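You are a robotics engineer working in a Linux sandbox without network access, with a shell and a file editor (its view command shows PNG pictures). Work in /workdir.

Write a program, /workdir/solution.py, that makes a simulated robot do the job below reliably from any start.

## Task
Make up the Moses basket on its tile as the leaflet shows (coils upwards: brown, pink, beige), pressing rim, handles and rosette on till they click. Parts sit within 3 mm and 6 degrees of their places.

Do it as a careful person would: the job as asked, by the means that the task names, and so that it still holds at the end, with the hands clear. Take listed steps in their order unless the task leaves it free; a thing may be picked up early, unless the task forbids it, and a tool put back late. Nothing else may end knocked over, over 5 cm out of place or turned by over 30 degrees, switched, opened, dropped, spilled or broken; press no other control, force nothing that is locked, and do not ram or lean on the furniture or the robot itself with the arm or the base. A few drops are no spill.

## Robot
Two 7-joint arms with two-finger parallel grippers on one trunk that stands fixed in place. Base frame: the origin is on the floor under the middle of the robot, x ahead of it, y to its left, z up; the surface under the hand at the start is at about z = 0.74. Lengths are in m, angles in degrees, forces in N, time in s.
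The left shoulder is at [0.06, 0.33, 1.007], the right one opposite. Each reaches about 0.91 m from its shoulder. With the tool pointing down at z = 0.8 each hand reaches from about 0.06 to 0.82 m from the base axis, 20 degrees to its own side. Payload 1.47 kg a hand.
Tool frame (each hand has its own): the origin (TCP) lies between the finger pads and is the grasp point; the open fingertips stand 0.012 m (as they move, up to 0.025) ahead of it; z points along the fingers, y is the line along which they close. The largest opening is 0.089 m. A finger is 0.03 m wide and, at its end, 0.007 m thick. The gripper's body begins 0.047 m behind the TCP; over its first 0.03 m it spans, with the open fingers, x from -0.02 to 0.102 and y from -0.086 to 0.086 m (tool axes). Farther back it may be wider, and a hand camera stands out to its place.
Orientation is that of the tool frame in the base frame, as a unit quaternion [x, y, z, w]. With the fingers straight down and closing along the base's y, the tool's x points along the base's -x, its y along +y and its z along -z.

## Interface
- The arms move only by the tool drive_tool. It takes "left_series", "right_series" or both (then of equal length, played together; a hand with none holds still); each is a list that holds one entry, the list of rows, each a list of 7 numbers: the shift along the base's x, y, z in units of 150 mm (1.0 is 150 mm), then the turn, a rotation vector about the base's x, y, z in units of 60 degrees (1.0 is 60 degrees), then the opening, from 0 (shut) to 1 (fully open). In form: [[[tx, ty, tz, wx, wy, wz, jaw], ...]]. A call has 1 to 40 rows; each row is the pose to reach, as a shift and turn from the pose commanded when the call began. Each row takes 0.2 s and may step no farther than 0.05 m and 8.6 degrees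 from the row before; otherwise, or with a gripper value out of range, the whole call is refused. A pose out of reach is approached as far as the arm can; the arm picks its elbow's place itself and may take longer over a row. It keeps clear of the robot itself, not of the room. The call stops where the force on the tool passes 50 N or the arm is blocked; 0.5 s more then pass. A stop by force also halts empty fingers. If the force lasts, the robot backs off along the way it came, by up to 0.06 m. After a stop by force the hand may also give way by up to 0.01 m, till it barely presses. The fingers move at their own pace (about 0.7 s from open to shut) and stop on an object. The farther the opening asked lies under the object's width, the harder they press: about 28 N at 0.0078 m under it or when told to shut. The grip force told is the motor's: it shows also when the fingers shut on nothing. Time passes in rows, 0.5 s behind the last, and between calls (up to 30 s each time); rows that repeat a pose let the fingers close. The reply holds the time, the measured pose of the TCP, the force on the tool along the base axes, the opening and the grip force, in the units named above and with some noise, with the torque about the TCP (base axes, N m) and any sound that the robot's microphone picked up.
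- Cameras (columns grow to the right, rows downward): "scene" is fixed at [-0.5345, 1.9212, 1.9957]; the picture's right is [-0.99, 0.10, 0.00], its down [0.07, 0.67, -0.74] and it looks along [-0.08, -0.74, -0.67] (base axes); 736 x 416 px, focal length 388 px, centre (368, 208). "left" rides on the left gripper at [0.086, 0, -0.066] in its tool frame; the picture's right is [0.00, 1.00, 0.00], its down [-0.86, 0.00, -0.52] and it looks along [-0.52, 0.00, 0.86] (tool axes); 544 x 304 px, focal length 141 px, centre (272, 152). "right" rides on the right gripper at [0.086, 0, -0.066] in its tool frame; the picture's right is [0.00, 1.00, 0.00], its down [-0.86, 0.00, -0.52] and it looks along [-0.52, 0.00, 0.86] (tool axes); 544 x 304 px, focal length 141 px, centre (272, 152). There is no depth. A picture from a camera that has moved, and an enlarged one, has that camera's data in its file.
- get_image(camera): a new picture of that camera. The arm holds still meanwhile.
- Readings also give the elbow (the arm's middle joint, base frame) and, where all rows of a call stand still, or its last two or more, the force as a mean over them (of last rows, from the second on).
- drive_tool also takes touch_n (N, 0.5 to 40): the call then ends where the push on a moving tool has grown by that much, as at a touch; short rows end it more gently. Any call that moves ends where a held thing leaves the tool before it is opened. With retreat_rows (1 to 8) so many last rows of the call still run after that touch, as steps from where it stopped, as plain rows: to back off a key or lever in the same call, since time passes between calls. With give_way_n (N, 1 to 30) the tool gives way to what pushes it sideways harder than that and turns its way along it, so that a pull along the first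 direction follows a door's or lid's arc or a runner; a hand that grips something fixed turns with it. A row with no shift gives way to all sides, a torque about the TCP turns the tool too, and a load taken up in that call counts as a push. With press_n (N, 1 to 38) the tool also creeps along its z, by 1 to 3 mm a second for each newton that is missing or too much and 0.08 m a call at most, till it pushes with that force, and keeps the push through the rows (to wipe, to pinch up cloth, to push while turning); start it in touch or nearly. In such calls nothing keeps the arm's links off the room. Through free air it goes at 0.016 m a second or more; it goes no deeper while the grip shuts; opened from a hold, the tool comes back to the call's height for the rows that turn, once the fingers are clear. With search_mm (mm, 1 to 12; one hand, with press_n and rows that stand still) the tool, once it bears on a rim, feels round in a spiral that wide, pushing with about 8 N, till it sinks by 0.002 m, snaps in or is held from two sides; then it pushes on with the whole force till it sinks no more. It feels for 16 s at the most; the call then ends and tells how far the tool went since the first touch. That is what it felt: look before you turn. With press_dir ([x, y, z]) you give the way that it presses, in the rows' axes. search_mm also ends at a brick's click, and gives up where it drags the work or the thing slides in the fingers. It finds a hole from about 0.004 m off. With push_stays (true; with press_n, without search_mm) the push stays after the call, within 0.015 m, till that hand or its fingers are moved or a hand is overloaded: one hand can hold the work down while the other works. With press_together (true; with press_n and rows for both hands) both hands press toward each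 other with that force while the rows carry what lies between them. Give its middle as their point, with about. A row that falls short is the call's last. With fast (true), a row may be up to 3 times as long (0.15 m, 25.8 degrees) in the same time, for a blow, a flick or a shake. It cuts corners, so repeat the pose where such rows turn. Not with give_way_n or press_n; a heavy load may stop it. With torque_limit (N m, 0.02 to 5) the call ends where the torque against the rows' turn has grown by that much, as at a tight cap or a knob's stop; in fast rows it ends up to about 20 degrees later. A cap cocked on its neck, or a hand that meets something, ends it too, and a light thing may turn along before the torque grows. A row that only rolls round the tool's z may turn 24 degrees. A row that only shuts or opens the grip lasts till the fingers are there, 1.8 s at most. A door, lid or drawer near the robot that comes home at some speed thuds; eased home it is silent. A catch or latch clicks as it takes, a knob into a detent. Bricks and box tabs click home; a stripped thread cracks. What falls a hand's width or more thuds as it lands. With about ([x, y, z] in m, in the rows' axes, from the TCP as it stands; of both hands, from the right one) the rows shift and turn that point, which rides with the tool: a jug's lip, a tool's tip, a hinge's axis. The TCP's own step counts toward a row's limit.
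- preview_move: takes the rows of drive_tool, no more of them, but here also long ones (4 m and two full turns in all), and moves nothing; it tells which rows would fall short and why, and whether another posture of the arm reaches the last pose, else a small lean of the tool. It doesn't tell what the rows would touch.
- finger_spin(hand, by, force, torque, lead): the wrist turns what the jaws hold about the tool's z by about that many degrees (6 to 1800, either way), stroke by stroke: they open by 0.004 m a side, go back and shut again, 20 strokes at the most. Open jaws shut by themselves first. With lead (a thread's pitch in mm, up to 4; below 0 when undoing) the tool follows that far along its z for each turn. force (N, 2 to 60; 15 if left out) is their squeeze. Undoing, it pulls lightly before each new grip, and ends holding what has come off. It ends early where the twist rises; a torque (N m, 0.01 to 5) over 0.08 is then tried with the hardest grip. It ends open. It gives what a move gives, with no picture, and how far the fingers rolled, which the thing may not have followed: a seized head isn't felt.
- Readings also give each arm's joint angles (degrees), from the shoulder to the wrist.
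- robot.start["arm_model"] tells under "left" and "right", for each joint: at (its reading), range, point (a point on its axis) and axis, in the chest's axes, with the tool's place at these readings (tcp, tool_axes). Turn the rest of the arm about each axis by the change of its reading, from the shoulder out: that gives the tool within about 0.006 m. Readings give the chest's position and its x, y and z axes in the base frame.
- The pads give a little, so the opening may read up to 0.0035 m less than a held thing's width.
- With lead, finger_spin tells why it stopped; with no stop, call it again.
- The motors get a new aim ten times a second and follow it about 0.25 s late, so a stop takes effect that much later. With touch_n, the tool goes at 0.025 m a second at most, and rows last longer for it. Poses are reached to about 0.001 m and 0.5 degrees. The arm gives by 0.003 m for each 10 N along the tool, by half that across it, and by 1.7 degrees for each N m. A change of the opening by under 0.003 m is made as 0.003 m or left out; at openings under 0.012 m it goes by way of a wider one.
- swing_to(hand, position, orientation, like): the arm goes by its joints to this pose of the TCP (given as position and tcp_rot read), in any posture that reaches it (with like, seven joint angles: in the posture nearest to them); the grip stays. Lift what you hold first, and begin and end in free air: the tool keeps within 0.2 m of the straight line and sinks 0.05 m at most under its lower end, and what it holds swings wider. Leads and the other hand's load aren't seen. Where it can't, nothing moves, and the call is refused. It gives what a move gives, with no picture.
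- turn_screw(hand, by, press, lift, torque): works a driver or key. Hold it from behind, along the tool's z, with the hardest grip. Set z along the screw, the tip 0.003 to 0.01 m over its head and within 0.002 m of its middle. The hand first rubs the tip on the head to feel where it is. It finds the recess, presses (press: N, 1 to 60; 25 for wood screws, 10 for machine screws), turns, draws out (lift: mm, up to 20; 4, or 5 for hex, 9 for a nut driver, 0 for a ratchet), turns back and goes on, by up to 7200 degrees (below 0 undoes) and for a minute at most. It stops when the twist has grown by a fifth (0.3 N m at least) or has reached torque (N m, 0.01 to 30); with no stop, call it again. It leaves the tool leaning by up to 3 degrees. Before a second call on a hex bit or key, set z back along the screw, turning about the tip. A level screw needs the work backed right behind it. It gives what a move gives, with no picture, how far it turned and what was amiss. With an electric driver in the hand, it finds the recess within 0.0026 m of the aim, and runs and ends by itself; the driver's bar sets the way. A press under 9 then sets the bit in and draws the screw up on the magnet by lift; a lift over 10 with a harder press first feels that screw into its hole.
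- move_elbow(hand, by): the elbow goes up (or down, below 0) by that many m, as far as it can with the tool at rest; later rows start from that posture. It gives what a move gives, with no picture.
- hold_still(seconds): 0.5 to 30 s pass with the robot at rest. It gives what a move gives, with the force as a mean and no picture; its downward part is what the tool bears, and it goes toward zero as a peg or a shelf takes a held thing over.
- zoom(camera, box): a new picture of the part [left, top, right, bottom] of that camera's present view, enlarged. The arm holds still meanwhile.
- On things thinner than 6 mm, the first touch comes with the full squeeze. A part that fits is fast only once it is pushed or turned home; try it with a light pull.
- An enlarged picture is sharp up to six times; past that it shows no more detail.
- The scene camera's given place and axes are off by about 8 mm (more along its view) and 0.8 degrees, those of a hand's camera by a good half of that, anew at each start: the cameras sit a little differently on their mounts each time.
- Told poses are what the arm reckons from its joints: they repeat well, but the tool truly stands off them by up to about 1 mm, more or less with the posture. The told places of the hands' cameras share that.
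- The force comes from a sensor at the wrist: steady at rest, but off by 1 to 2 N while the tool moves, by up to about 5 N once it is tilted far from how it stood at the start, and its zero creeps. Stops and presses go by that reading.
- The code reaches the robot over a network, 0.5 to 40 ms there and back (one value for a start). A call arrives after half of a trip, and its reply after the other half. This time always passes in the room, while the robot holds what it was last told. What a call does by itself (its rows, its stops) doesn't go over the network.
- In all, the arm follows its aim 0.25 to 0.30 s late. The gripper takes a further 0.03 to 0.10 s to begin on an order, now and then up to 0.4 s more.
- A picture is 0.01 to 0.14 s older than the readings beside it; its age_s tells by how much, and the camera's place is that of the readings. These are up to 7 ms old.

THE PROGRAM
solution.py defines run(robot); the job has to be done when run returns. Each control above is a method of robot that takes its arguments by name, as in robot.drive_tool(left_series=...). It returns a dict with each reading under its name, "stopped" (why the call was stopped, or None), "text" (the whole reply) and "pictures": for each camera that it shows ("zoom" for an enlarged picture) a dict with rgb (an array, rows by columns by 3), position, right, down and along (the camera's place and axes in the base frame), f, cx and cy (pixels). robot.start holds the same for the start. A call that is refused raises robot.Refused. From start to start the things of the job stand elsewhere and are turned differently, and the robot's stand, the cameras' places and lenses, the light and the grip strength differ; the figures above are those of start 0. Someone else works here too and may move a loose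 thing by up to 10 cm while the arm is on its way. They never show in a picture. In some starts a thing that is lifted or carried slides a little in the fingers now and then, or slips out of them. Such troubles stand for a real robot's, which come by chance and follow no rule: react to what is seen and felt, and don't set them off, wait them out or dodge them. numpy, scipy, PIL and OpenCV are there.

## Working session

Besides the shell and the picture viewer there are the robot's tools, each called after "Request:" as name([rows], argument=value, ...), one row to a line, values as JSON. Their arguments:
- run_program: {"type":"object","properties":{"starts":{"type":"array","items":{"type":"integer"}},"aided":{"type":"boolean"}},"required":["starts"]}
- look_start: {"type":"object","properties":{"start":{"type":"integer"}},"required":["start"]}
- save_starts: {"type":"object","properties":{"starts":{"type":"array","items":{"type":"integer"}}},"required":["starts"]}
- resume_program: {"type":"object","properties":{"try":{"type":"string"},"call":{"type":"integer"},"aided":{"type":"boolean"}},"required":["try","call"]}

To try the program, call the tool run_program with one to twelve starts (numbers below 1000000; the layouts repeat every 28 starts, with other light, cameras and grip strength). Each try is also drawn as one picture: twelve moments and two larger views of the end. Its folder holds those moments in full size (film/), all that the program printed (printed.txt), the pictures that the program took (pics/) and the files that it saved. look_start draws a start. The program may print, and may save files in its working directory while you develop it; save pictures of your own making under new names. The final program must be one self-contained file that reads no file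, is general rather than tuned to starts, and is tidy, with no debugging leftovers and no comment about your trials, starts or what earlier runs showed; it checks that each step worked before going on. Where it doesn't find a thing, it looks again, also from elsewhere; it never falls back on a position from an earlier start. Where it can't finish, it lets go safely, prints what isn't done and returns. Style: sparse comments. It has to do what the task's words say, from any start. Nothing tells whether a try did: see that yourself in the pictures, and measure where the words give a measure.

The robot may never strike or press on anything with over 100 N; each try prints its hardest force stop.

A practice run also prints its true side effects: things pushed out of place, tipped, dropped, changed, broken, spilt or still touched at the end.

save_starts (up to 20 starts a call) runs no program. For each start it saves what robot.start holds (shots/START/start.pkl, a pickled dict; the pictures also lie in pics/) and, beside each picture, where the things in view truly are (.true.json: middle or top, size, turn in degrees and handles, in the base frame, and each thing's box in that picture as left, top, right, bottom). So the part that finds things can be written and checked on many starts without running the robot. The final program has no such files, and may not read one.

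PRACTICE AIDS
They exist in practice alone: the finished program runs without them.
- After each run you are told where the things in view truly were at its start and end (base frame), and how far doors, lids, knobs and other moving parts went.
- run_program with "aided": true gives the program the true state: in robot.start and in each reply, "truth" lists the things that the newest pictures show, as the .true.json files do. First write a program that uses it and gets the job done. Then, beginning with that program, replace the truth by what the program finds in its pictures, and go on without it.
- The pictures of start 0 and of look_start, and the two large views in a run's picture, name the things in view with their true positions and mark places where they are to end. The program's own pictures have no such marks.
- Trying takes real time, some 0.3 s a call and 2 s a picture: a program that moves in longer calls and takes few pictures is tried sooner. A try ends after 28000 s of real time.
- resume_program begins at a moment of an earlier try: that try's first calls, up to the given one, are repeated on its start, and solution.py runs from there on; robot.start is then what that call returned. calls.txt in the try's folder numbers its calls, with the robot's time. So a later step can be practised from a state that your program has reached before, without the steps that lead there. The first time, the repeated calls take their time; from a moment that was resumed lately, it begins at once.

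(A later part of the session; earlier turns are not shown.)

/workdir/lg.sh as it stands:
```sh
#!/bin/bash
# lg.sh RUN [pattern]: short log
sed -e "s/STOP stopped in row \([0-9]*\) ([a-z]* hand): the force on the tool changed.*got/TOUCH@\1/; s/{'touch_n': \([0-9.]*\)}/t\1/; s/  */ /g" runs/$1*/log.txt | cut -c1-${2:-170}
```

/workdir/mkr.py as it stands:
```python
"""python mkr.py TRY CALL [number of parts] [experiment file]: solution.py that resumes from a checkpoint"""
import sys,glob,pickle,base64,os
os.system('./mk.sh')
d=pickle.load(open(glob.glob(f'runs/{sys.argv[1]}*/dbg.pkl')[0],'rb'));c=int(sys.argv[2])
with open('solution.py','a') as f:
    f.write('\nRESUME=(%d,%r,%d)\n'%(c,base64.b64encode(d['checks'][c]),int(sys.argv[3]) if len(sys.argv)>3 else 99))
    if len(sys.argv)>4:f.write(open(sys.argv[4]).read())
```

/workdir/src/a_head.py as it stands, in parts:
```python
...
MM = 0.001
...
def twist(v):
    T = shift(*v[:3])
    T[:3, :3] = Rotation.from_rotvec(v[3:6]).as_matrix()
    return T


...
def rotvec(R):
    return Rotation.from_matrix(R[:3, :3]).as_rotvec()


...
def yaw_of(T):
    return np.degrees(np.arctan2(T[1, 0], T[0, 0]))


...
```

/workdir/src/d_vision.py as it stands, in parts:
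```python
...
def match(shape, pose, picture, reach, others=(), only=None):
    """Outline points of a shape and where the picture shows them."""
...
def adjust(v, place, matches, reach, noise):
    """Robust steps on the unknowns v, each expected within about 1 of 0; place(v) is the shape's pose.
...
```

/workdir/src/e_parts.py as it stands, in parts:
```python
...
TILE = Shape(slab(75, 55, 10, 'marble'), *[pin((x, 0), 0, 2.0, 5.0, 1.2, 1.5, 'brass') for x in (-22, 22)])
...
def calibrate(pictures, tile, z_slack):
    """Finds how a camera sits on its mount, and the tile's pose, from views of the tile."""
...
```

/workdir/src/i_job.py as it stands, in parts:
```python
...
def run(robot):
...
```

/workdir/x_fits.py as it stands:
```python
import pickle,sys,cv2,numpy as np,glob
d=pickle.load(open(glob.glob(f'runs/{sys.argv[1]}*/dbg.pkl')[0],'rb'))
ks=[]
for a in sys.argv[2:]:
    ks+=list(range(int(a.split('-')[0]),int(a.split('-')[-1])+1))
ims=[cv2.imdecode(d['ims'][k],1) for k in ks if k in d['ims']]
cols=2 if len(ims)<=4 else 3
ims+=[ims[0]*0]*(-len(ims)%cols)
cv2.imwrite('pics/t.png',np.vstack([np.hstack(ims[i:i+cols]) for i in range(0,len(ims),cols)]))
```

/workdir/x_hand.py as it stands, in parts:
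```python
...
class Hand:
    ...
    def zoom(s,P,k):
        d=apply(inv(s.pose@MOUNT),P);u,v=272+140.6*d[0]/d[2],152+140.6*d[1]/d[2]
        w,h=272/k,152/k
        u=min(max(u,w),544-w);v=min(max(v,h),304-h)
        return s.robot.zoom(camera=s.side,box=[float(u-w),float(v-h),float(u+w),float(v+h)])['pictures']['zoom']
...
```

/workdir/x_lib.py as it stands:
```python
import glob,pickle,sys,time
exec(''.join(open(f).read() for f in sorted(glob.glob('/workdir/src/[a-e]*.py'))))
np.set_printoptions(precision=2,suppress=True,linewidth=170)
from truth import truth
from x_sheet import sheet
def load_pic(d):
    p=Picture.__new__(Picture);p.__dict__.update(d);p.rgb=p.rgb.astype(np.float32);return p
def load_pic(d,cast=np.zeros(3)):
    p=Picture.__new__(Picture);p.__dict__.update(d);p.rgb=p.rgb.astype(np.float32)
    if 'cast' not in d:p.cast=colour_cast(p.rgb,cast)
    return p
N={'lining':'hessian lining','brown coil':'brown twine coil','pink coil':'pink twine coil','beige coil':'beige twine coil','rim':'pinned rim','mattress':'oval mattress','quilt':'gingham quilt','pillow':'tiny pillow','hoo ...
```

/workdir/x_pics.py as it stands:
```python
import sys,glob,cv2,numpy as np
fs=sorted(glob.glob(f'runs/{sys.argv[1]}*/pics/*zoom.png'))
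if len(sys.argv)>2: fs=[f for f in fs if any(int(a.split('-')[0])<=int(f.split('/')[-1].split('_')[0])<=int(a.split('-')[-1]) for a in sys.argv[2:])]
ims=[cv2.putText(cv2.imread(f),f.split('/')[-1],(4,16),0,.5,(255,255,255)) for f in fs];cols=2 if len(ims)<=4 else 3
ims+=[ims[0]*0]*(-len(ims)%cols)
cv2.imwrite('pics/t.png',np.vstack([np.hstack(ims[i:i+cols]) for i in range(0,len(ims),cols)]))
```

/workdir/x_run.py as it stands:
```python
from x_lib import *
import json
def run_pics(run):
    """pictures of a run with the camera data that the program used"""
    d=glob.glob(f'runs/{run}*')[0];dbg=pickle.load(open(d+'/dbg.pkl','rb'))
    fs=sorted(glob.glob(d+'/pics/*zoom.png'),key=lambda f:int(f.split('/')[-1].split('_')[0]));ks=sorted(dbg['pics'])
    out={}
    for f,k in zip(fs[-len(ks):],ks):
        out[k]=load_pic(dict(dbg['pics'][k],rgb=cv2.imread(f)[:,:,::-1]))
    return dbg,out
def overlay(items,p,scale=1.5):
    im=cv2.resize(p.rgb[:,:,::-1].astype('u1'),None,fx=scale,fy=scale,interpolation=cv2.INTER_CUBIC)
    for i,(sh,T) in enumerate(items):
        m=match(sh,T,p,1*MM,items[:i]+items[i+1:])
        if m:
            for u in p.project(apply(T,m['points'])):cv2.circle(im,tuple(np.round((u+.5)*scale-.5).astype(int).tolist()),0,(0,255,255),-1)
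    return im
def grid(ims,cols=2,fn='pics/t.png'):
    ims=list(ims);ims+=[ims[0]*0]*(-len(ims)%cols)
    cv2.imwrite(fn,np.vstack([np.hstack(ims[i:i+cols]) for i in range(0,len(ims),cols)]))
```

Request:
run_program(starts=[0,1,2,3,5,6,10,11])

```text
start 0: the program ran to its end; ended at 281 s after 190 calls; force stops 0; side effects: none; picture: runs/024_start0/film.png
truly, at the start (base frame, m): hessian lining middle [0.446, 0.109, 0.765], turned -47.0 degrees; brown twine coil middle [0.484, -0.508, 0.75], turned 140.0 degrees; pink twine coil middle [0.614, 0.074, 0.753], turned 75.0 degrees; beige twine coil middle [0.62, -0.305, 0.753], turned -90.0 degrees; oval mattress middle [0.73, 0.018, 0.758], turned 96.0 degrees; tiny pillow middle [0.63, 0.17, 0.754], turned -70.0 degrees; gingham quilt middle [0.715, -0.332, 0.753], turned 136.0 degrees; gingham hood middle [0.633, -0.507, 0.765], turned 90.0 degrees; pinned rim middle [0.689, -0.08, 0.756], turned -179.0 degrees; twine handle middle [0.404, -0.081, 0.743], turned -174.0 degrees; twine handle middle [0.533, -0.283, 0.752], turned 96.0 degrees; small marble tile middle [0.55, -0.13, 0.756], turned -90.0 degrees; green project board middle [0.635, -0.13, 0.747], turned -90.0 degrees
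truly, at the end (base frame, m): hessian lining middle [0.446, 0.109, 0.765], turned -47.0 degrees; brown twine coil middle [0.484, -0.508, 0.75], turned 140.0 degrees; pink twine coil middle [0.614, 0.074, 0.753], turned 75.0 degrees; beige twine coil middle [0.62, -0.305, 0.753], turned -90.0 degrees; oval mattress middle [0.73, 0.018, 0.758], turned 96.0 degrees; tiny pillow middle [0.63, 0.17, 0.754], turned -70.0 degrees; gingham quilt middle [0.715, -0.332, 0.753], turned 136.0 degrees; gingham hood middle [0.633, -0.507, 0.765], turned 90.0 degrees; pinned rim middle [0.689, -0.08, 0.756], turned -179.0 degrees; twine handle middle [0.404, -0.081, 0.743], turned -174.0 degrees; twine handle middle [0.533, -0.283, 0.752], turned 96.0 degrees
Not done: lining, brown coil, pink coil, beige coil, rim, mattress, quilt, pillow, hood, first handle, second handle, rosette - the tile was not found

start 1: the program ran to its end; ended at 804 s after 516 calls; force stops 0; side effects: moses rim is still touched; picture: runs/024_start1/film.png
truly, at the start (base frame, m): hessian lining middle [0.574, 0.068, 0.768], turned 14.0 degrees; brown twine coil middle [0.42, -0.262, 0.744], turned 97.0 degrees; pink twine coil middle [0.675, 0.045, 0.753], turned -90.0 degrees; beige twine coil middle [0.67, -0.305, 0.753], turned -90.0 degrees; oval mattress middle [0.794, 0.093, 0.758], turned 127.0 degrees; tiny pillow middle [0.63, 0.159, 0.754], turned 149.0 degrees; gingham quilt middle [0.8, -0.159, 0.753], turned 61.0 degrees; gingham hood middle [0.731, -0.374, 0.765], turned -15.0 degrees; pinned rim middle [0.739, -0.077, 0.756], turned -164.0 degrees; twine handle middle [0.596, 0.013, 0.752], turned -173.0 degrees; twine handle middle [0.56, -0.385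, 0.752], turned -147.0 degrees; small marble tile middle [0.6, -0.13, 0.756], turned -90.0 degrees; green project board middle [0.685, -0.13, 0.747], turned -90.0 degrees
truly, at the end (base frame, m): hessian lining middle [0.613, -0.131, 0.782], turned -94.0 degrees; brown twine coil middle [0.611, -0.131, 0.772], turned -94.0 degrees; pink twine coil middle [0.613, -0.131, 0.781], turned 85.0 degrees; beige twine coil middle [0.614, -0.131, 0.789], turned 87.0 degrees; oval mattress middle [0.794, 0.093, 0.758], turned 127.0 degrees; tiny pillow middle [0.63, 0.159, 0.754], turned 149.0 degrees; gingham quilt middle [0.8, -0.159, 0.753], turned 61.0 degrees; gingham hood middle [0.731, -0.374, 0.765], turned -15.0 degrees; pinned rim middle [0.3, -0.381, 1.064], turned 0.0 degrees; twine handle middle [0.596, 0.013, 0.752], turned -173.0 degrees
Not done: rim, mattress, quilt, pillow, hood, first handle, second handle, rosette - the rim could not be fitted

start 2: the program ran to its end; ended at 286 s after 184 calls; force stops 0; side effects: none; picture: runs/024_start2/film.png
truly, at the start (base frame, m): hessian lining middle [0.468, 0.182, 0.767], turned 83.0 degrees; brown twine coil middle [0.347, -0.369, 0.744], turned 64.0 degrees; pink twine coil middle [0.625, -0.005, 0.753], turned -90.0 degrees; beige twine coil middle [0.577, -0.404, 0.753], turned 140.0 degrees; oval mattress middle [0.746, -0.217, 0.758], turned 79.0 degrees; tiny pillow middle [0.7, 0.125, 0.754], turned -124.0 degrees; gingham quilt middle [0.738, -0.118, 0.753], turned 102.0 degrees; gingham hood middle [0.751, -0.427, 0.765], turned -52.0 degrees; pinned rim middle [0.67, -0.18, 0.756], turned -90.0 degrees; twine handle middle [0.543, -0.007, 0.752], turned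 72.0 degrees; twine handle middle [0.43, -0.16, 0.743], turned 114.0 degrees; small marble tile middle [0.55, -0.18, 0.756], turned -90.0 degrees; green project board middle [0.635, -0.18, 0.747], turned -90.0 degrees
truly, at the end (base frame, m): hessian lining middle [0.468, 0.182, 0.767], turned 83.0 degrees; brown twine coil middle [0.347, -0.369, 0.744], turned 64.0 degrees; pink twine coil middle [0.625, -0.005, 0.753], turned -90.0 degrees; beige twine coil middle [0.577, -0.404, 0.753], turned 140.0 degrees; oval mattress middle [0.746, -0.217, 0.758], turned 79.0 degrees; gingham quilt middle [0.738, -0.118, 0.753], turned 102.0 degrees; gingham hood middle [0.751, -0.427, 0.765], turned -52.0 degrees; pinned rim middle [0.67, -0.18, 0.756], turned -90.0 degrees; twine handle middle [0.543, -0.007, 0.752], turned 72.0 degrees; twine handle middle [0.43, -0.16, 0.743], turned 114.0 degrees
Not done: lining, brown coil, pink coil, beige coil, rim, mattress, quilt, pillow, hood, first handle, second handle, rosette - the tile was not found

start 3: the program ran to its end; ended at 397 s after 256 calls; force stops 0; side effects: moses coil brown is still touched; picture: runs/024_start3/film.png
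truly, at the start (base frame, m): hessian lining middle [0.45, 0.221, 0.765], turned -114.0 degrees; brown twine coil middle [0.495, -0.238, 0.753], turned 19.0 degrees; pink twine coil middle [0.671, 0.073, 0.753], turned 2.0 degrees; beige twine coil middle [0.62, -0.205, 0.753], turned -90.0 degrees; oval mattress middle [0.755, -0.049, 0.758], turned -88.0 degrees; tiny pillow middle [0.604, 0.224, 0.754], turned -135.0 degrees; gingham quilt middle [0.721, -0.139, 0.753], turned -175.0 degrees; gingham hood middle [0.675, -0.328, 0.765], turned -116.0 degrees; pinned rim middle [0.67, -0.03, 0.756], turned -90.0 degrees; twine handle middle [0.415, -0.007, 0.743], turned 108.0 degrees; twine handle middle [0.556, -0.328, 0.752], turned 100.0 degrees; small marble tile middle [0.55, -0.03, 0.756], turned -90.0 degrees
truly, at the end (base frame, m): hessian lining middle [0.554, -0.028, 0.782], turned -83.0 degrees; brown twine coil middle [0.299, -0.379, 1.062], turned 0.0 degrees; pink twine coil middle [0.671, 0.073, 0.753], turned 2.0 degrees; beige twine coil middle [0.62, -0.205, 0.753], turned -90.0 degrees; oval mattress middle [0.755, -0.049, 0.758], turned -88.0 degrees; tiny pillow middle [0.604, 0.224, 0.754], turned -135.0 degrees; gingham quilt middle [0.721, -0.139, 0.753], turned -175.0 degrees; gingham hood middle [0.675, -0.328, 0.765], turned -116.0 degrees; pinned rim middle [0.67, -0.03, 0.756], turned -90.0 degrees; twine handle middle [0.415, -0.007, 0.743], turned 108.0 degrees; twine handle middle [0.556, -0.328, 0.752], turned 100.0 degrees
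Not done: brown coil, pink coil, beige coil, rim, mattress, quilt, pillow, hood, first handle, second handle, rosette - there is no room to lay the brown coil down

start 5: the program ran to its end; ended at 284 s after 190 calls; force stops 0; side effects: none; picture: runs/024_start5/film.png
truly, at the start (base frame, m): hessian lining middle [0.466, 0.212, 0.759], turned 75.0 degrees; brown twine coil middle [0.488, -0.31, 0.749], turned 14.0 degrees; pink twine coil middle [0.643, 0.128, 0.753], turned -100.0 degrees; beige twine coil middle [0.619, -0.218, 0.753], turned -155.0 degrees; oval mattress middle [0.782, 0.129, 0.758], turned -93.0 degrees; gingham quilt middle [0.816, -0.169, 0.753], turned -95.0 degrees; gingham hood middle [0.742, -0.384, 0.765], turned -153.0 degrees; pinned rim middle [0.738, -0.131, 0.756], turned 75.0 degrees; twine handle middle [0.476, -0.094, 0.743], turned -121.0 degrees; small marble tile middle [0.6, -0.08, 0.756], turned -90.0 degrees
truly, at the end (base frame, m): hessian lining middle [0.466, 0.212, 0.759], turned 75.0 degrees; brown twine coil middle [0.488, -0.31, 0.749], turned 14.0 degrees; pink twine coil middle [0.643, 0.128, 0.753], turned -100.0 degrees; beige twine coil middle [0.619, -0.218, 0.753], turned -155.0 degrees; oval mattress middle [0.782, 0.129, 0.758], turned -93.0 degrees; gingham quilt middle [0.816, -0.169, 0.753], turned -95.0 degrees; gingham hood middle [0.742, -0.384, 0.765], turned -153.0 degrees; pinned rim middle [0.738, -0.131, 0.756], turned 75.0 degrees; twine handle middle [0.476, -0.094, 0.743], turned -121.0 degrees
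Not done: lining, brown coil, pink coil, beige coil, rim, mattress, quilt, pillow, hood, first handle, second handle, rosette - the tile was not found

start 6: the program ran to its end; ended at 686 s after 407 calls; force stops 0; side effects: moses rim is still touched; picture: runs/024_start6/film.png
truly, at the start (base frame, m): hessian lining middle [0.504, 0.338, 0.766], turned -8.0 degrees; brown twine coil middle [0.496, -0.188, 0.75], turned -162.0 degrees; pink twine coil middle [0.756, 0.243, 0.753], turned -45.0 degrees; beige twine coil middle [0.674, -0.133, 0.753], turned 77.0 degrees; oval mattress middle [0.611, 0.209, 0.758], turned 89.0 degrees; tiny pillow middle [0.663, 0.369, 0.754], turned 160.0 degrees; gingham quilt middle [0.765, -0.179, 0.753], turned 56.0 degrees; gingham hood middle [0.715, -0.349, 0.765], turned 168.0 degrees; pinned rim middle [0.754, 0.031, 0.756], turned -94.0 degrees; twine handle middle [0.605, 0.291, 0.752], turned 104.0 degrees; twine handle middle [0.577, -0.182, 0.752], turned 124.0 degrees; small marble tile middle [0.6, 0.02, 0.756], turned -90.0 degrees; green project board middle [0.685, 0.02, 0.747], turned -90.0 degrees
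truly, at the end (base frame, m): hessian lining middle [0.673, -0.013, 0.776], turned -21.0 degrees; brown twine coil middle [0.671, -0.013, 0.766], turned 159.0 degrees; pink twine coil middle [0.676, -0.013, 0.788], turned 158.0 degrees; beige twine coil middle [0.697, -0.019, 0.791], turned -14.0 degrees; oval mattress middle [0.611, 0.209, 0.758], turned 89.0 degrees; tiny pillow middle [0.663, 0.369, 0.754], turned 160.0 degrees; gingham quilt middle [0.765, -0.179, 0.753], turned 56.0 degrees; gingham hood middle [0.715, -0.349, 0.765], turned 168.0 degrees; pinned rim middle [0.3, 0.45, 1.063], turned 0.0 degrees; twine handle middle [0.577, -0.182, 0.752], turned 124.0 degrees
Not done: rim, mattress, quilt, pillow, hood, first handle, second handle, rosette - the rim could not be fitted

start 10: the program ran to its end; ended at 971 s after 636 calls; force stops 0; side effects: none; picture: runs/024_start10/film.png
truly, at the start (base frame, m): hessian lining middle [0.452, 0.178, 0.764], turned 103.0 degrees; brown twine coil middle [0.465, -0.19, 0.752], turned 46.0 degrees; pink twine coil middle [0.603, 0.13, 0.753], turned -146.0 degrees; beige twine coil middle [0.62, -0.205, 0.753], turned -90.0 degrees; oval mattress middle [0.719, 0.13, 0.758], turned 17.0 degrees; tiny pillow middle [0.752, 0.272, 0.754], turned 133.0 degrees; gingham quilt middle [0.751, -0.197, 0.753], turned 8.0 degrees; gingham hood middle [0.707, -0.306, 0.765], turned 63.0 degrees; pinned rim middle [0.704, -0.01, 0.756], turned -36.0 degrees; twine handle middle [0.495, 0.083, 0.752], turned -178.0 degrees; twine handle middle [0.515, -0.276, 0.752], turned 17.0 degrees; small marble tile middle [0.55, -0.03, 0.756], turned -90.0 degrees; green project board middle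 [0.635, -0.03, 0.747], turned -90.0 degrees
truly, at the end (base frame, m): hessian lining middle [0.55, -0.03, 0.778], turned -90.0 degrees; brown twine coil middle [0.551, -0.03, 0.768], turned -91.0 degrees; pink twine coil middle [0.551, -0.03, 0.777], turned -91.0 degrees; beige twine coil middle [0.551, -0.03, 0.786], turned 90.0 degrees; oval mattress middle [0.55, -0.03, 0.773], turned -89.0 degrees; tiny pillow middle [0.55, -0.001, 0.788], turned -87.0 degrees; gingham quilt middle [0.55, -0.037, 0.787], turned -89.0 degrees; gingham hood middle [0.551, 0.008, 0.815], turned -90.0 degrees; pinned rim middle [0.55, -0.03, 0.798], turned -90.0 degrees; twine handle middle [0.499, -0.041, 0.762], turned -23.0 degrees; twine handle middle [0.576, -0.03, 0.813], turned -90.0 degrees
Not done: second handle, rosette - there is no way to grip the second handle

start 11: the program ran to its end; ended at 283 s after 184 calls; force stops 0; side effects: none; picture: runs/024_start11/film.png
truly, at the start (base frame, m): hessian lining middle [0.495, -0.041, 0.765], turned 14.0 degrees; brown twine coil middle [0.497, -0.496, 0.75], turned -172.0 degrees; pink twine coil middle [0.675, -0.005, 0.753], turned -90.0 degrees; beige twine coil middle [0.67, -0.355, 0.753], turned -90.0 degrees; oval mattress middle [0.76, -0.03, 0.758], turned -22.0 degrees; gingham quilt middle [0.774, -0.301, 0.753], turned -13.0 degrees; gingham hood middle [0.682, -0.557, 0.765], turned 48.0 degrees; pinned rim middle [0.77, -0.202, 0.756], turned -110.0 degrees; twine handle middle [0.54, 0.096, 0.752], turned -7.0 degrees; twine handle middle [0.594, -0.289, 0.752], turned -158.0 degrees; small marble tile middle [0.6, -0.18, 0.756], turned -90.0 degrees
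truly, at the end (base frame, m): hessian lining middle [0.495, -0.041, 0.765], turned 14.0 degrees; brown twine coil middle [0.497, -0.496, 0.75], turned -172.0 degrees; pink twine coil middle [0.675, -0.005, 0.753], turned -90.0 degrees; beige twine coil middle [0.67, -0.355, 0.753], turned -90.0 degrees; oval mattress middle [0.76, -0.03, 0.758], turned -22.0 degrees; gingham quilt middle [0.774, -0.301, 0.753], turned -13.0 degrees; gingham hood middle [0.682, -0.557, 0.765], turned 48.0 degrees; pinned rim middle [0.77, -0.202, 0.756], turned -110.0 degrees; twine handle middle [0.54, 0.096, 0.752], turned -7.0 degrees; twine handle middle [0.594, -0.289, 0.752], turned -158.0 degrees
Not done: lining, brown coil, pink coil, beige coil, rim, mattress, quilt, pillow, hood, first handle, second handle, rosette - the tile was not found
```

```bash
cd /workdir; cat > lq.sh <<'EOF'
#!/bin/bash
# lq.sh RUN: log without the uneventful moves
./lg.sh $1 $2 | grep -v "drive . [0-9]* \(t[0-9.]* \)\?\[.*F \[ *-\?0\.[0-9]* *-\?0\.[0-9]* *-\?0\.[0-9]* *\] op [0-9.]*/[0-9]* *$" | grep -v "^ *File\|^ *~\|^ *\^\|hold_"
EOF
for s in 0 2; do ./lq.sh 024_start$s/ | head -12; done; ./lg.sh 024_start0/ | sed -n '/true_up left/,/overview/p' | head -20; ./lq.sh 024_start3/ | sed -n '/add lining/,$p' | head -70
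```

```text
sed: can't read runs/024_start0/*/log.txt: No such file or directory
sed: can't read runs/024_start2/*/log.txt: No such file or directory
sed: can't read runs/024_start0/*/log.txt: No such file or directory
sed: can't read runs/024_start3/*/log.txt: No such file or directory
```

```bash
cd /workdir && sed -i 's#runs/$1\*/log.txt#$(ls -d runs/${1%_*}_start${1\#*_} runs/${1}_* 2>/dev/null | head -1)/log.txt#' lg.sh && sed -i "s#glob.glob(f'runs/{sys.argv\[1\]}\*/dbg.pkl')\[0\]#glob.glob('runs/'+(sys.argv[1].replace('_','_start') if '_' in sys.argv[1] else sys.argv[1]+'*')+'/dbg.pkl')[0]#" x_fits.py mkr.py && sed -i "s#glob.glob(f'runs/{sys.argv\[1\]}\*/pics/\*zoom.png')#glob.glob('runs/'+(sys.argv[1].replace('_','_start') if '_' in sys.argv[1] else sys.argv[1]+'*')+'/pics/*zoom.png')#" x_pics.py && sed -i "s#glob.glob(f'runs/{run}\*')\[0\]#glob.glob('runs/'+(run.replace('_','_start') if '_' in run else run+'*'))[0]#" x_run.py; ./lg.sh 024_0 | sed -n '1,/overview #[1-9]/p' | cut -c1-120 | tail -22; ./lq.sh 024_3 | sed -n '/add lining/,$p' | head -60
```

```text
 #32 38.3s hold_ r 0 [664. -59.7 993.8] F [-0.4 -0.3 0.9] op 88.7/0 
 true_up right #33
 #34 45.5s drive r 18 [ 552.8 -128.2 839.7] F [0.1 0.2 0. ] op 88.7/0 
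 #36 47.5s drive r 7 [ 552.3 -199.9 830.2] F [-0.8 0.7 0.3] op 88.7/0 
 #38 51.8s drive r 18 [ 502.6 -129.1 823.6] F [-0.3 -0.7 1.3] op 88.7/0 
 #40 54.0s drive r 8 [ 553.7 -129.2 839.3] F [ 0.3 0.5 -0.2] op 88.7/0 
 #42 58.2s drive r 18 [552.2 -63.3 953.9] F [ 0.5 -0.3 -0.3] op 88.7/0 
 #44 60.4s drive r 8 [ 552.4 -131.3 839.4] F [0.1 0.5 0.3] op 88.7/0 
 #46 62.9s drive r 5 [ 520.7 -129.8 840.5] F [ 0.1 0.3 -0.4] op 19.9/0 
 #47 64.3s drive r 4 [ 520.5 -130. 790.5] F [-0.4 0. 0.2] op 19.9/0 
 #48 68.5s drive r 25 t3 [ 520.5 -129.8 784.4] F [0. 0.4 0.2] op 19.9/0 TOUCH@18 
 #49 69.5s hold_ r 0 [ 520.5 -129.8 784.4] F [ 0. 0.2 -0.1] op 19.9/0 
 #50 70.9s drive r 4 [ 520.3 -129. 851.1] F [0. 0.6 0. ] op 19.9/0 
 true_up left #50
 #51 72.8s drive r 5 [ 520. -129.6 969.9] F [0.4 0.4 0.4] op 19.9/0 
 #53 81.4s drive l 24 [ 550.2 -127.8 838.9] F [-0.2 0. 0. ] op 88.7/0 
 #55 84.6s drive l 13 [ 489.5 -164.6 829.2] F [-0.2 0. 0.1] op 88.7/0 
 #57 87.2s drive l 10 [ 500. -129.5 823.1] F [-0.2 0. 0. ] op 88.7/0 
 #59 89.4s drive l 8 [ 552. -128.9 838.7] F [-0.1 0. 0.3] op 88.7/0 
 #61 93.6s drive l 18 [550.2 -63.4 952.6] F [-0.1 -0.3 0. ] op 88.7/0 
 #63 95.8s drive l 8 [ 550.2 -130.8 838.4] F [ 0. -0.1 0. ] op 88.7/0 
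 overview #64
== add lining #64
 take lining #64
 plan lining (455.2 222.4 745.8 y66.4 t10.5) ('left', 'pitch', 0.0, 'width 44.0', True)
 fit002 refine (453.9 222.6 744.9 y66.5 t10.6) d [-0.98 0. -0.66] [-0.76 -1.85 2. ] q 0.97
 plan lining (453.9 222.6 744.9 y66.5 t10.6) ('left', 'pitch', 0.0, 'width 44.0', True)
 fit003 refine (453.7 222.7 745.5 y66.2 t9.9) d [0.04 0.13 0.61] [ 0. 1.5 -0.09] q 0.98
 fit004 refine (453.7 222.5 745.2 y66.2 t9.7) d [-0.18 -0.07 -0.28] [0.01 0.41 0.07] q 0.96
 #73 133.6s drive l 2 [446.5 222.4 786.1] F [-0.7 -0.7 1.1] op 39.7/3 
 #74 134.5s drive l 2 [446.7 222.3 786.4] F [-1. -0.4 2. ] op 37.3/7 
 fit_on left #75
 fit005 follow (550.6 -29.3 759.2 y-89.9 t0.0) d [-0. -0.12 0. ] [ 0. -0. 0.49] q 1.00
 fit006 gauge (551.0 -29.6 771.0 y-90.1 t0.4) d [ 0.69 -0.04 -0.02] [-0.01 0.2 -0.03] q 0.15
 fit007 gauge (551.0 -29.2 770.5 y-90.1 t1.5) d [-0.4 -0. -0.49] [ 0.01 1.24 -0.09] q 0.18
 held off by [1.27 0.1 0.43] [ 0.07 -0.3 0.27]
 #82 147.6s drive l 12 t2.5 [551. -27.6 805.8] F [-0.3 0. 0.7] op 36.7/6 TOUCH@4 
 NOTE short 4.751433981701192 of 5.0 off [0.34 0.43]
 #86 153.1s drive l 12 t2.5 [550.4 -27.3 805.6] F [ 0. -0.2 0.9] op 36.7/6 TOUCH@5 
 NOTE short 4.551433981701214 of 5.0 off [-0.26 -0.27]
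 #90 159.2s drive l 12 t2.5 [550.9 -29.3 805.7] F [-0.2 0. 0.8] op 37.3/6 TOUCH@6 
 NOTE short 4.651433981701203 of 5.0 off [ 0.24 -0.27]
 #94 165.0s drive l 12 t2.5 [551.6 -28. 805.7] F [ 0.2 -0.3 0.8] op 37.3/6 TOUCH@6 
 NOTE short 4.651433981701203 of 5.0 off [-0.06 0.03]
 #98 171.0s drive l 12 t2.5 [549.6 -28.4 805.9] F [ 0.2 -0.3 0.8] op 37.3/7 TOUCH@6 
 NOTE short 4.851433981701181 of 5.0 off [-0.06 -0.37]
 fit008 follow (550.6 -29.3 759.3 y-89.9 t0.0) d [-0. -0.02 0. ] [-0. 0. -0.01] q 0.99
 fit009 gauge (550.4 -27.9 770.7 y-89.7 t0.3) d [ 0.05 -0.1 -0.1 ] [-0.02 -0.27 -0.12] q 0.10
 fit010 gauge (550.4 -27.8 770.4 y-90.1 t0.7) d [-0.14 0.01 -0.21] [ 0. 0.61 -0.4 ] q 0.11
 held off by [1.12 0.18 0.53] [ 0.05 -0.02 0.39]
 #105 178.3s drive l 12 t2.5 [549.8 -27.6 805.8] F [ 0.1 -0.3 0.8] op 37.3/6 TOUCH@6 
 NOTE short 4.644811590767128 of 5.0 off [-0.22 -0.13]
 #109 184.2s drive l 12 t2.5 [551. -29.6 805.5] F [-0.5 -1. 0.3] op 37.3/6 TOUCH@6 
 NOTE short 4.344811590767161 of 5.0 off [-0.43 -0.71]
 #113 190.3s drive l 12 t2.5 [551.7 -27.7 805.6] F [ 0.1 -0.2 0.4] op 37.3/6 TOUCH@6 
 NOTE short 4.44481159076715 of 5.0 off [ 0.27 -0.23]
 #117 196.3s drive l 12 t2.5 [549.5 -29. 805.6] F [ 0.2 -0.2 0.9] op 37.3/6 TOUCH@6 
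 NOTE short 4.44481159076715 of 5.0 off [-0.52 -0.11]
 #121 202.4s drive l 12 t2.5 [551.6 -25.5 805.6] F [-0.1 -0.1 0.9] op 37.3/6 TOUCH@7 
 NOTE short 4.44481159076715 of 5.0 off [0.87 0.68]
 fit011 follow (550.8 -29.3 759.3 y-89.9 t0.0) d [-0. 0.22 0. ] [ 0. 0. -0.02] q 1.00
 fit012 gauge (549.9 -29.1 770.5 y-90.1 t0.2) d [ 0.17 -0.02 -0.08] [-0.01 -0.1 -0.16] q 0.14
 fit013 gauge (549.9 -28.6 770.3 y-89.4 t2.0) d [-0.53 -0.03 -0.23] [-0.01 1.86 0.73] q 0.13
 held off by [1.21 0.19 0.61] [0.04 0.08 0.55]
 #128 209.8s drive l 12 t2.5 [551.1 -30.2 804.8] F [-0.8 -0.2 0. ] op 36.7/6 TOUCH@7 
 NOTE short 3.560694447953705 of 5.0 off [ 0.14 -0.11]
 #132 215.8s drive l 12 t2.5 [553.3 -28.3 805.3] F [ 0.2 -0.4 0.7] op 37.3/6 TOUCH@6 
 NOTE short 4.060694447953761 of 5.0 off [ 0.34 -0.21]
 #136 222.1s drive l 12 t2.5 [548.9 -28.3 805.6] F [ 0.4 -0.3 0.8] op 37.3/6 TOUCH@6 
 NOTE short 4.360694447953728 of 5.0 off [-0.06 -0.21]
 NOTE LOST the lining does not go on
 lay_down left #137
 fit014 gauge (549.0 -28.5 767.6 y-89.7 t0.6) d [-0.01 0.05 0.06] [0.01 0.41 0.18] q 0.16
 fit015 gauge (549.0 -28.1 767.2 y-89.8 t1.5) d [-0.38 0.06 -0.4 ] [ 0.02 0.95 -0.16] q 0.16
 held off by [1.49 0.15 0.55] [ 0.05 -0.32 0.37]
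 take lining #142
 plan lining (560.0 120.0 749.2 y-30.0 t0.0) ('right', 'pitch', 0.0, 'width 44.0', True)
 fit016 refine (559.0 121.8 749.3 y150.1 t0.3) d [-0.08 0.52 0.06] [0.04 0.29 0.07] q 0.86
 plan lining (559.0 121.8 749.3 y150.1 t0.3) ('right', 'pitch', 0.0, 'width 44.0', True)
 fit017 refine (558.9 122.2 749.5 y149.8 t0.2) d [ 0.59 -0.02 0.24] [-0.22 -0.03 -0.16] q 0.89
 plan lining (558.9 122.2 749.5 y149.8 t0.2) ('right', 'pitch', 0.0, 'width 44.0', True)
 fit018 refine (557.8 121.8 749.2 y150.0 t0.5) d [ 0.7 0.89 -0.27] [-0.27 -0.08 0.12] q 0.93
```

```bash
cd /workdir && python - <<'EOF'
import subprocess,cv2,numpy as np
def g(cmd):subprocess.run(cmd,shell=True);return cv2.imread('pics/t.png')
a=g('python x_fits.py 024_3 4 6 7 9 12 5')
import glob
fs=sorted(glob.glob('runs/024_start0/pics/*zoom.png'),key=lambda f:int(f.split('/')[-1].split('_')[0]))[15:21]
b=[cv2.imread(f) for f in fs]
cv2.imwrite('pics/t.png',np.vstack([a,np.hstack(b[:3]),np.hstack(b[3:])]))
EOF
```

```text
(no output)
```

View /workdir/pics/t.png

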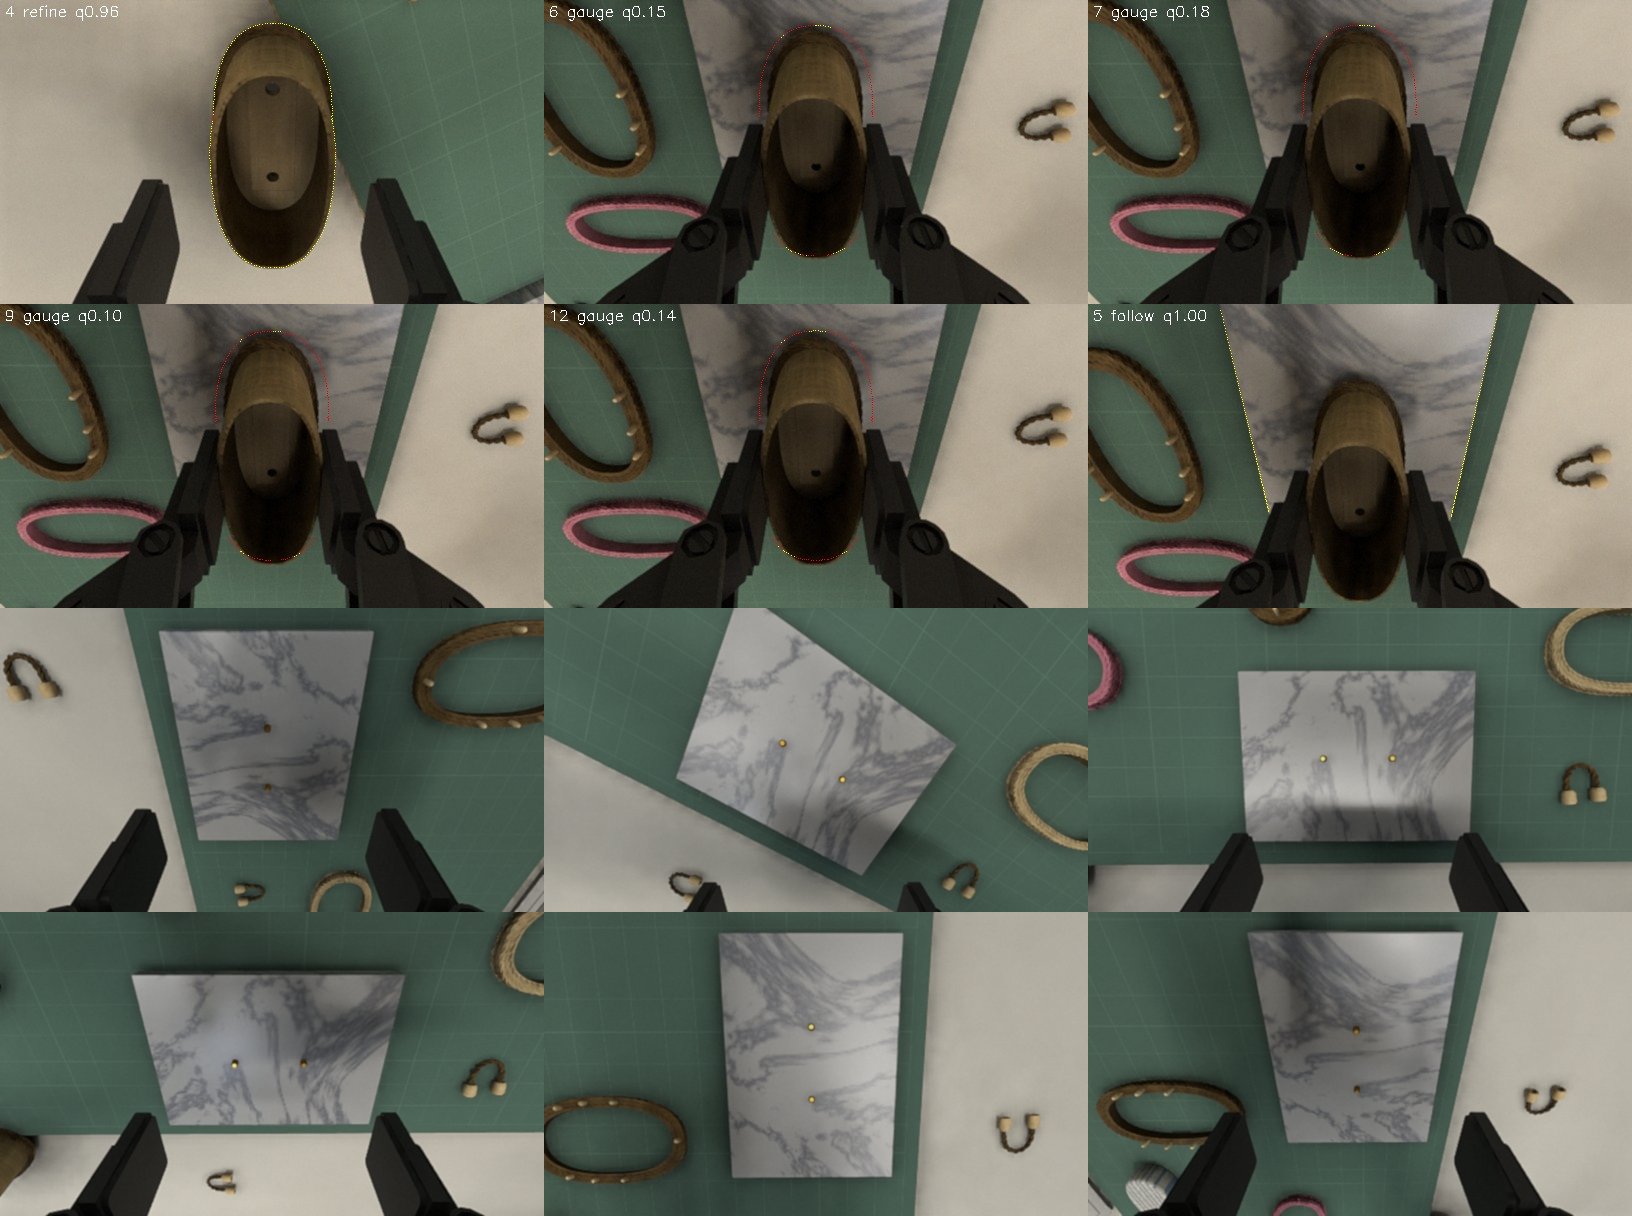

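```bash
cd /workdir && cat > t.py <<'EOF'
from x_run import *
for run in ('024_0','024_2','024_5','024_11','024_1'):
    dbg,P=run_pics(run);ks=sorted(P);tile=dbg['bench'][1]
    print(run,tile[:3,3]*1000,yaw_of(tile),[(k,P[k].side[0]) for k in ks[9:22]])
    for side in('right','left'):
        pics=[P[k] for k in ks[9:21] if P[k].side==side and P[k].tool[2,3]<.97]
        fix,T,q=calibrate(pics,tile,.3*MM)
        print('  ',side,len(pics),fix[:3,3]*1000,np.degrees(rotvec(fix)),T[:3,3]*1000,yaw_of(T),q)
        if run=='024_0' and side=='left':grid([overlay([(TILE,T)],p,1) for p in pics],3)
EOF
python t.py
```

```text
024_0 [ 550.36 -129.36  759.53] -90.03851447688076 [(35, 'r'), (37, 'r'), (39, 'r'), (41, 'r'), (43, 'r'), (45, 'r'), (54, 'l'), (56, 'l'), (58, 'l'), (60, 'l'), (62, 'l'), (64, 'l'), (68, 'l')]
   right 6 [ 2.26 -0.06 -1.26] [-0.63 -0.19 -0.56] [ 550.5  -129.25  759.57] -89.88874116204752 0.980896686159844
   left 6 [-0.32  3.38 -1.  ] [ 0.16 -0.71 -0.79] [ 543.48 -128.58  759.53] -89.85521206464072 0.2957639939485628
024_2 [ 549.48 -178.89  758.94] -89.71495261503726 [(35, 'r'), (37, 'r'), (39, 'r'), (41, 'r'), (43, 'r'), (45, 'r'), (54, 'l'), (56, 'l'), (58, 'l'), (60, 'l'), (62, 'l'), (66, 'l'), (69, 'l')]
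   right 6 [ 5.05 -4.01  3.3 ] [-0.12  0.03 -0.89] [ 549.48 -178.76  758.84] -89.62159675099294 0.981460023174971
   left 5 [ 1.43  0.3  -9.69] [-0.39  0.18  0.02] [ 534.54 -179.43  758.93] -89.87840101963985 0.33457943925233646
024_5 [599.26 -79.22 758.97] -89.88480206936401 [(35, 'r'), (37, 'r'), (39, 'r'), (41, 'r'), (43, 'r'), (45, 'r'), (54, 'l'), (56, 'l'), (58, 'l'), (60, 'l'), (62, 'l'), (64, 'l'), (68, 'l')]
   right 6 [-1.93 -0.96  4.31] [-0.58 -0.27  0.17] [599.49 -79.21 758.91] -90.00821310200989 0.9840031213421772
   left 6 [  0.82   2.87 -10.55] [-0.11  0.05  0.37] [584.88 -79.52 758.98] -89.86475903540435 0.32120743034055727
024_11 [ 600.08 -178.08  759.06] -90.09681120060604 [(35, 'r'), (37, 'r'), (39, 'r'), (41, 'r'), (43, 'r'), (45, 'r'), (54, 'l'), (56, 'l'), (58, 'l'), (60, 'l'), (62, 'l'), (66, 'l'), (69, 'l')]
   right 6 [-2.22 -1.33  4.5 ] [ 0.42 -0.16  0.18] [ 600.12 -178.34  759.09] -90.09202418884273 0.9847477512710208
   left 5 [-2.02  2.92  2.29] [-0.13 -0.04 -0.03] [ 593.88 -187.07  759.07] -89.95669076946638 0.31199620673304884
024_1 [ 599.23 -130.33  758.83] -89.99546390559921 [(35, 'r'), (37, 'r'), (39, 'r'), (41, 'r'), (43, 'r'), (45, 'r'), (54, 'l'), (56, 'l'), (58, 'l'), (60, 'l'), (62, 'l'), (64, 'l'), (68, 'r')]
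   right 6 [ 1.82  1.36 -3.74] [ 0.13 -0.02  0.32] [ 599.1  -130.39  758.81] -90.00304995143338 0.9759437453737971
   left 6 [-2.18  2.04 -0.86] [-0.24  0.11  0.04] [ 600.11 -130.01  758.8 ] -89.99274708058452 0.9006849315068494
```

```bash
cd /workdir && cat > t.py <<'EOF'
from x_run import *
dbg,P=run_pics('024_5');ks=sorted(P);tile=dbg['bench'][1]
pictures=[P[k] for k in ks[15:21]]
slack = np.r_[[6 * MM] * 3, np.radians([0.7] * 3), 0.02, 0.02, .3*MM, np.radians([0.03, 0.03, 5])]
def place(v):
    for picture in pictures: picture.camera = picture.told @ twist(v[:6] * slack[:6])
    return tile @ twist(v[6:] * slack[6:])
v=np.zeros(12)
ms=[match(TILE, place(v), p, 14 * MM, only=('marble',)) for p in pictures];ims=[]
for p,m in zip(pictures,ms):
    im=overlay([(TILE,tile)],p,1)
    for s,w in zip(m['seen'],m['weight']):cv2.circle(im,tuple(np.round(s).astype(int).tolist()),0,(0,0,255) if w>.2 else (255,0,0),-1)
    ims.append(im)
grid(ims,3)
for reach in (14, 8, 4, 2):
    matches = [match(TILE, place(v), p, reach * MM, only=('marble',)) for p in pictures]
    v, quality = adjust(v, place, [m for m in matches if m], reach, 2.0);print(v,quality)
EOF
python t.py
```

```text
[ 0.19  0.39 -0.22 -0.3  -0.21 -0.09 -0.11 -0.57 -0.03  0.    0.    0.04] 0.3405768470960095
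[ 0.33  0.45 -0.59 -0.27 -0.34 -0.24 -0.11 -0.64 -0.05  0.   -0.    0.09] 0.41251494619370266
[ 0.32  0.44 -1.63 -0.2  -0.27 -0.27  0.01 -0.72 -0.09  0.   -0.    0.09] 0.4437726723095526
[ 0.15  0.51 -1.73 -0.09  0.07  0.22  0.02 -0.72 -0.06  0.01 -0.    0.04] 0.3404255319148936
```

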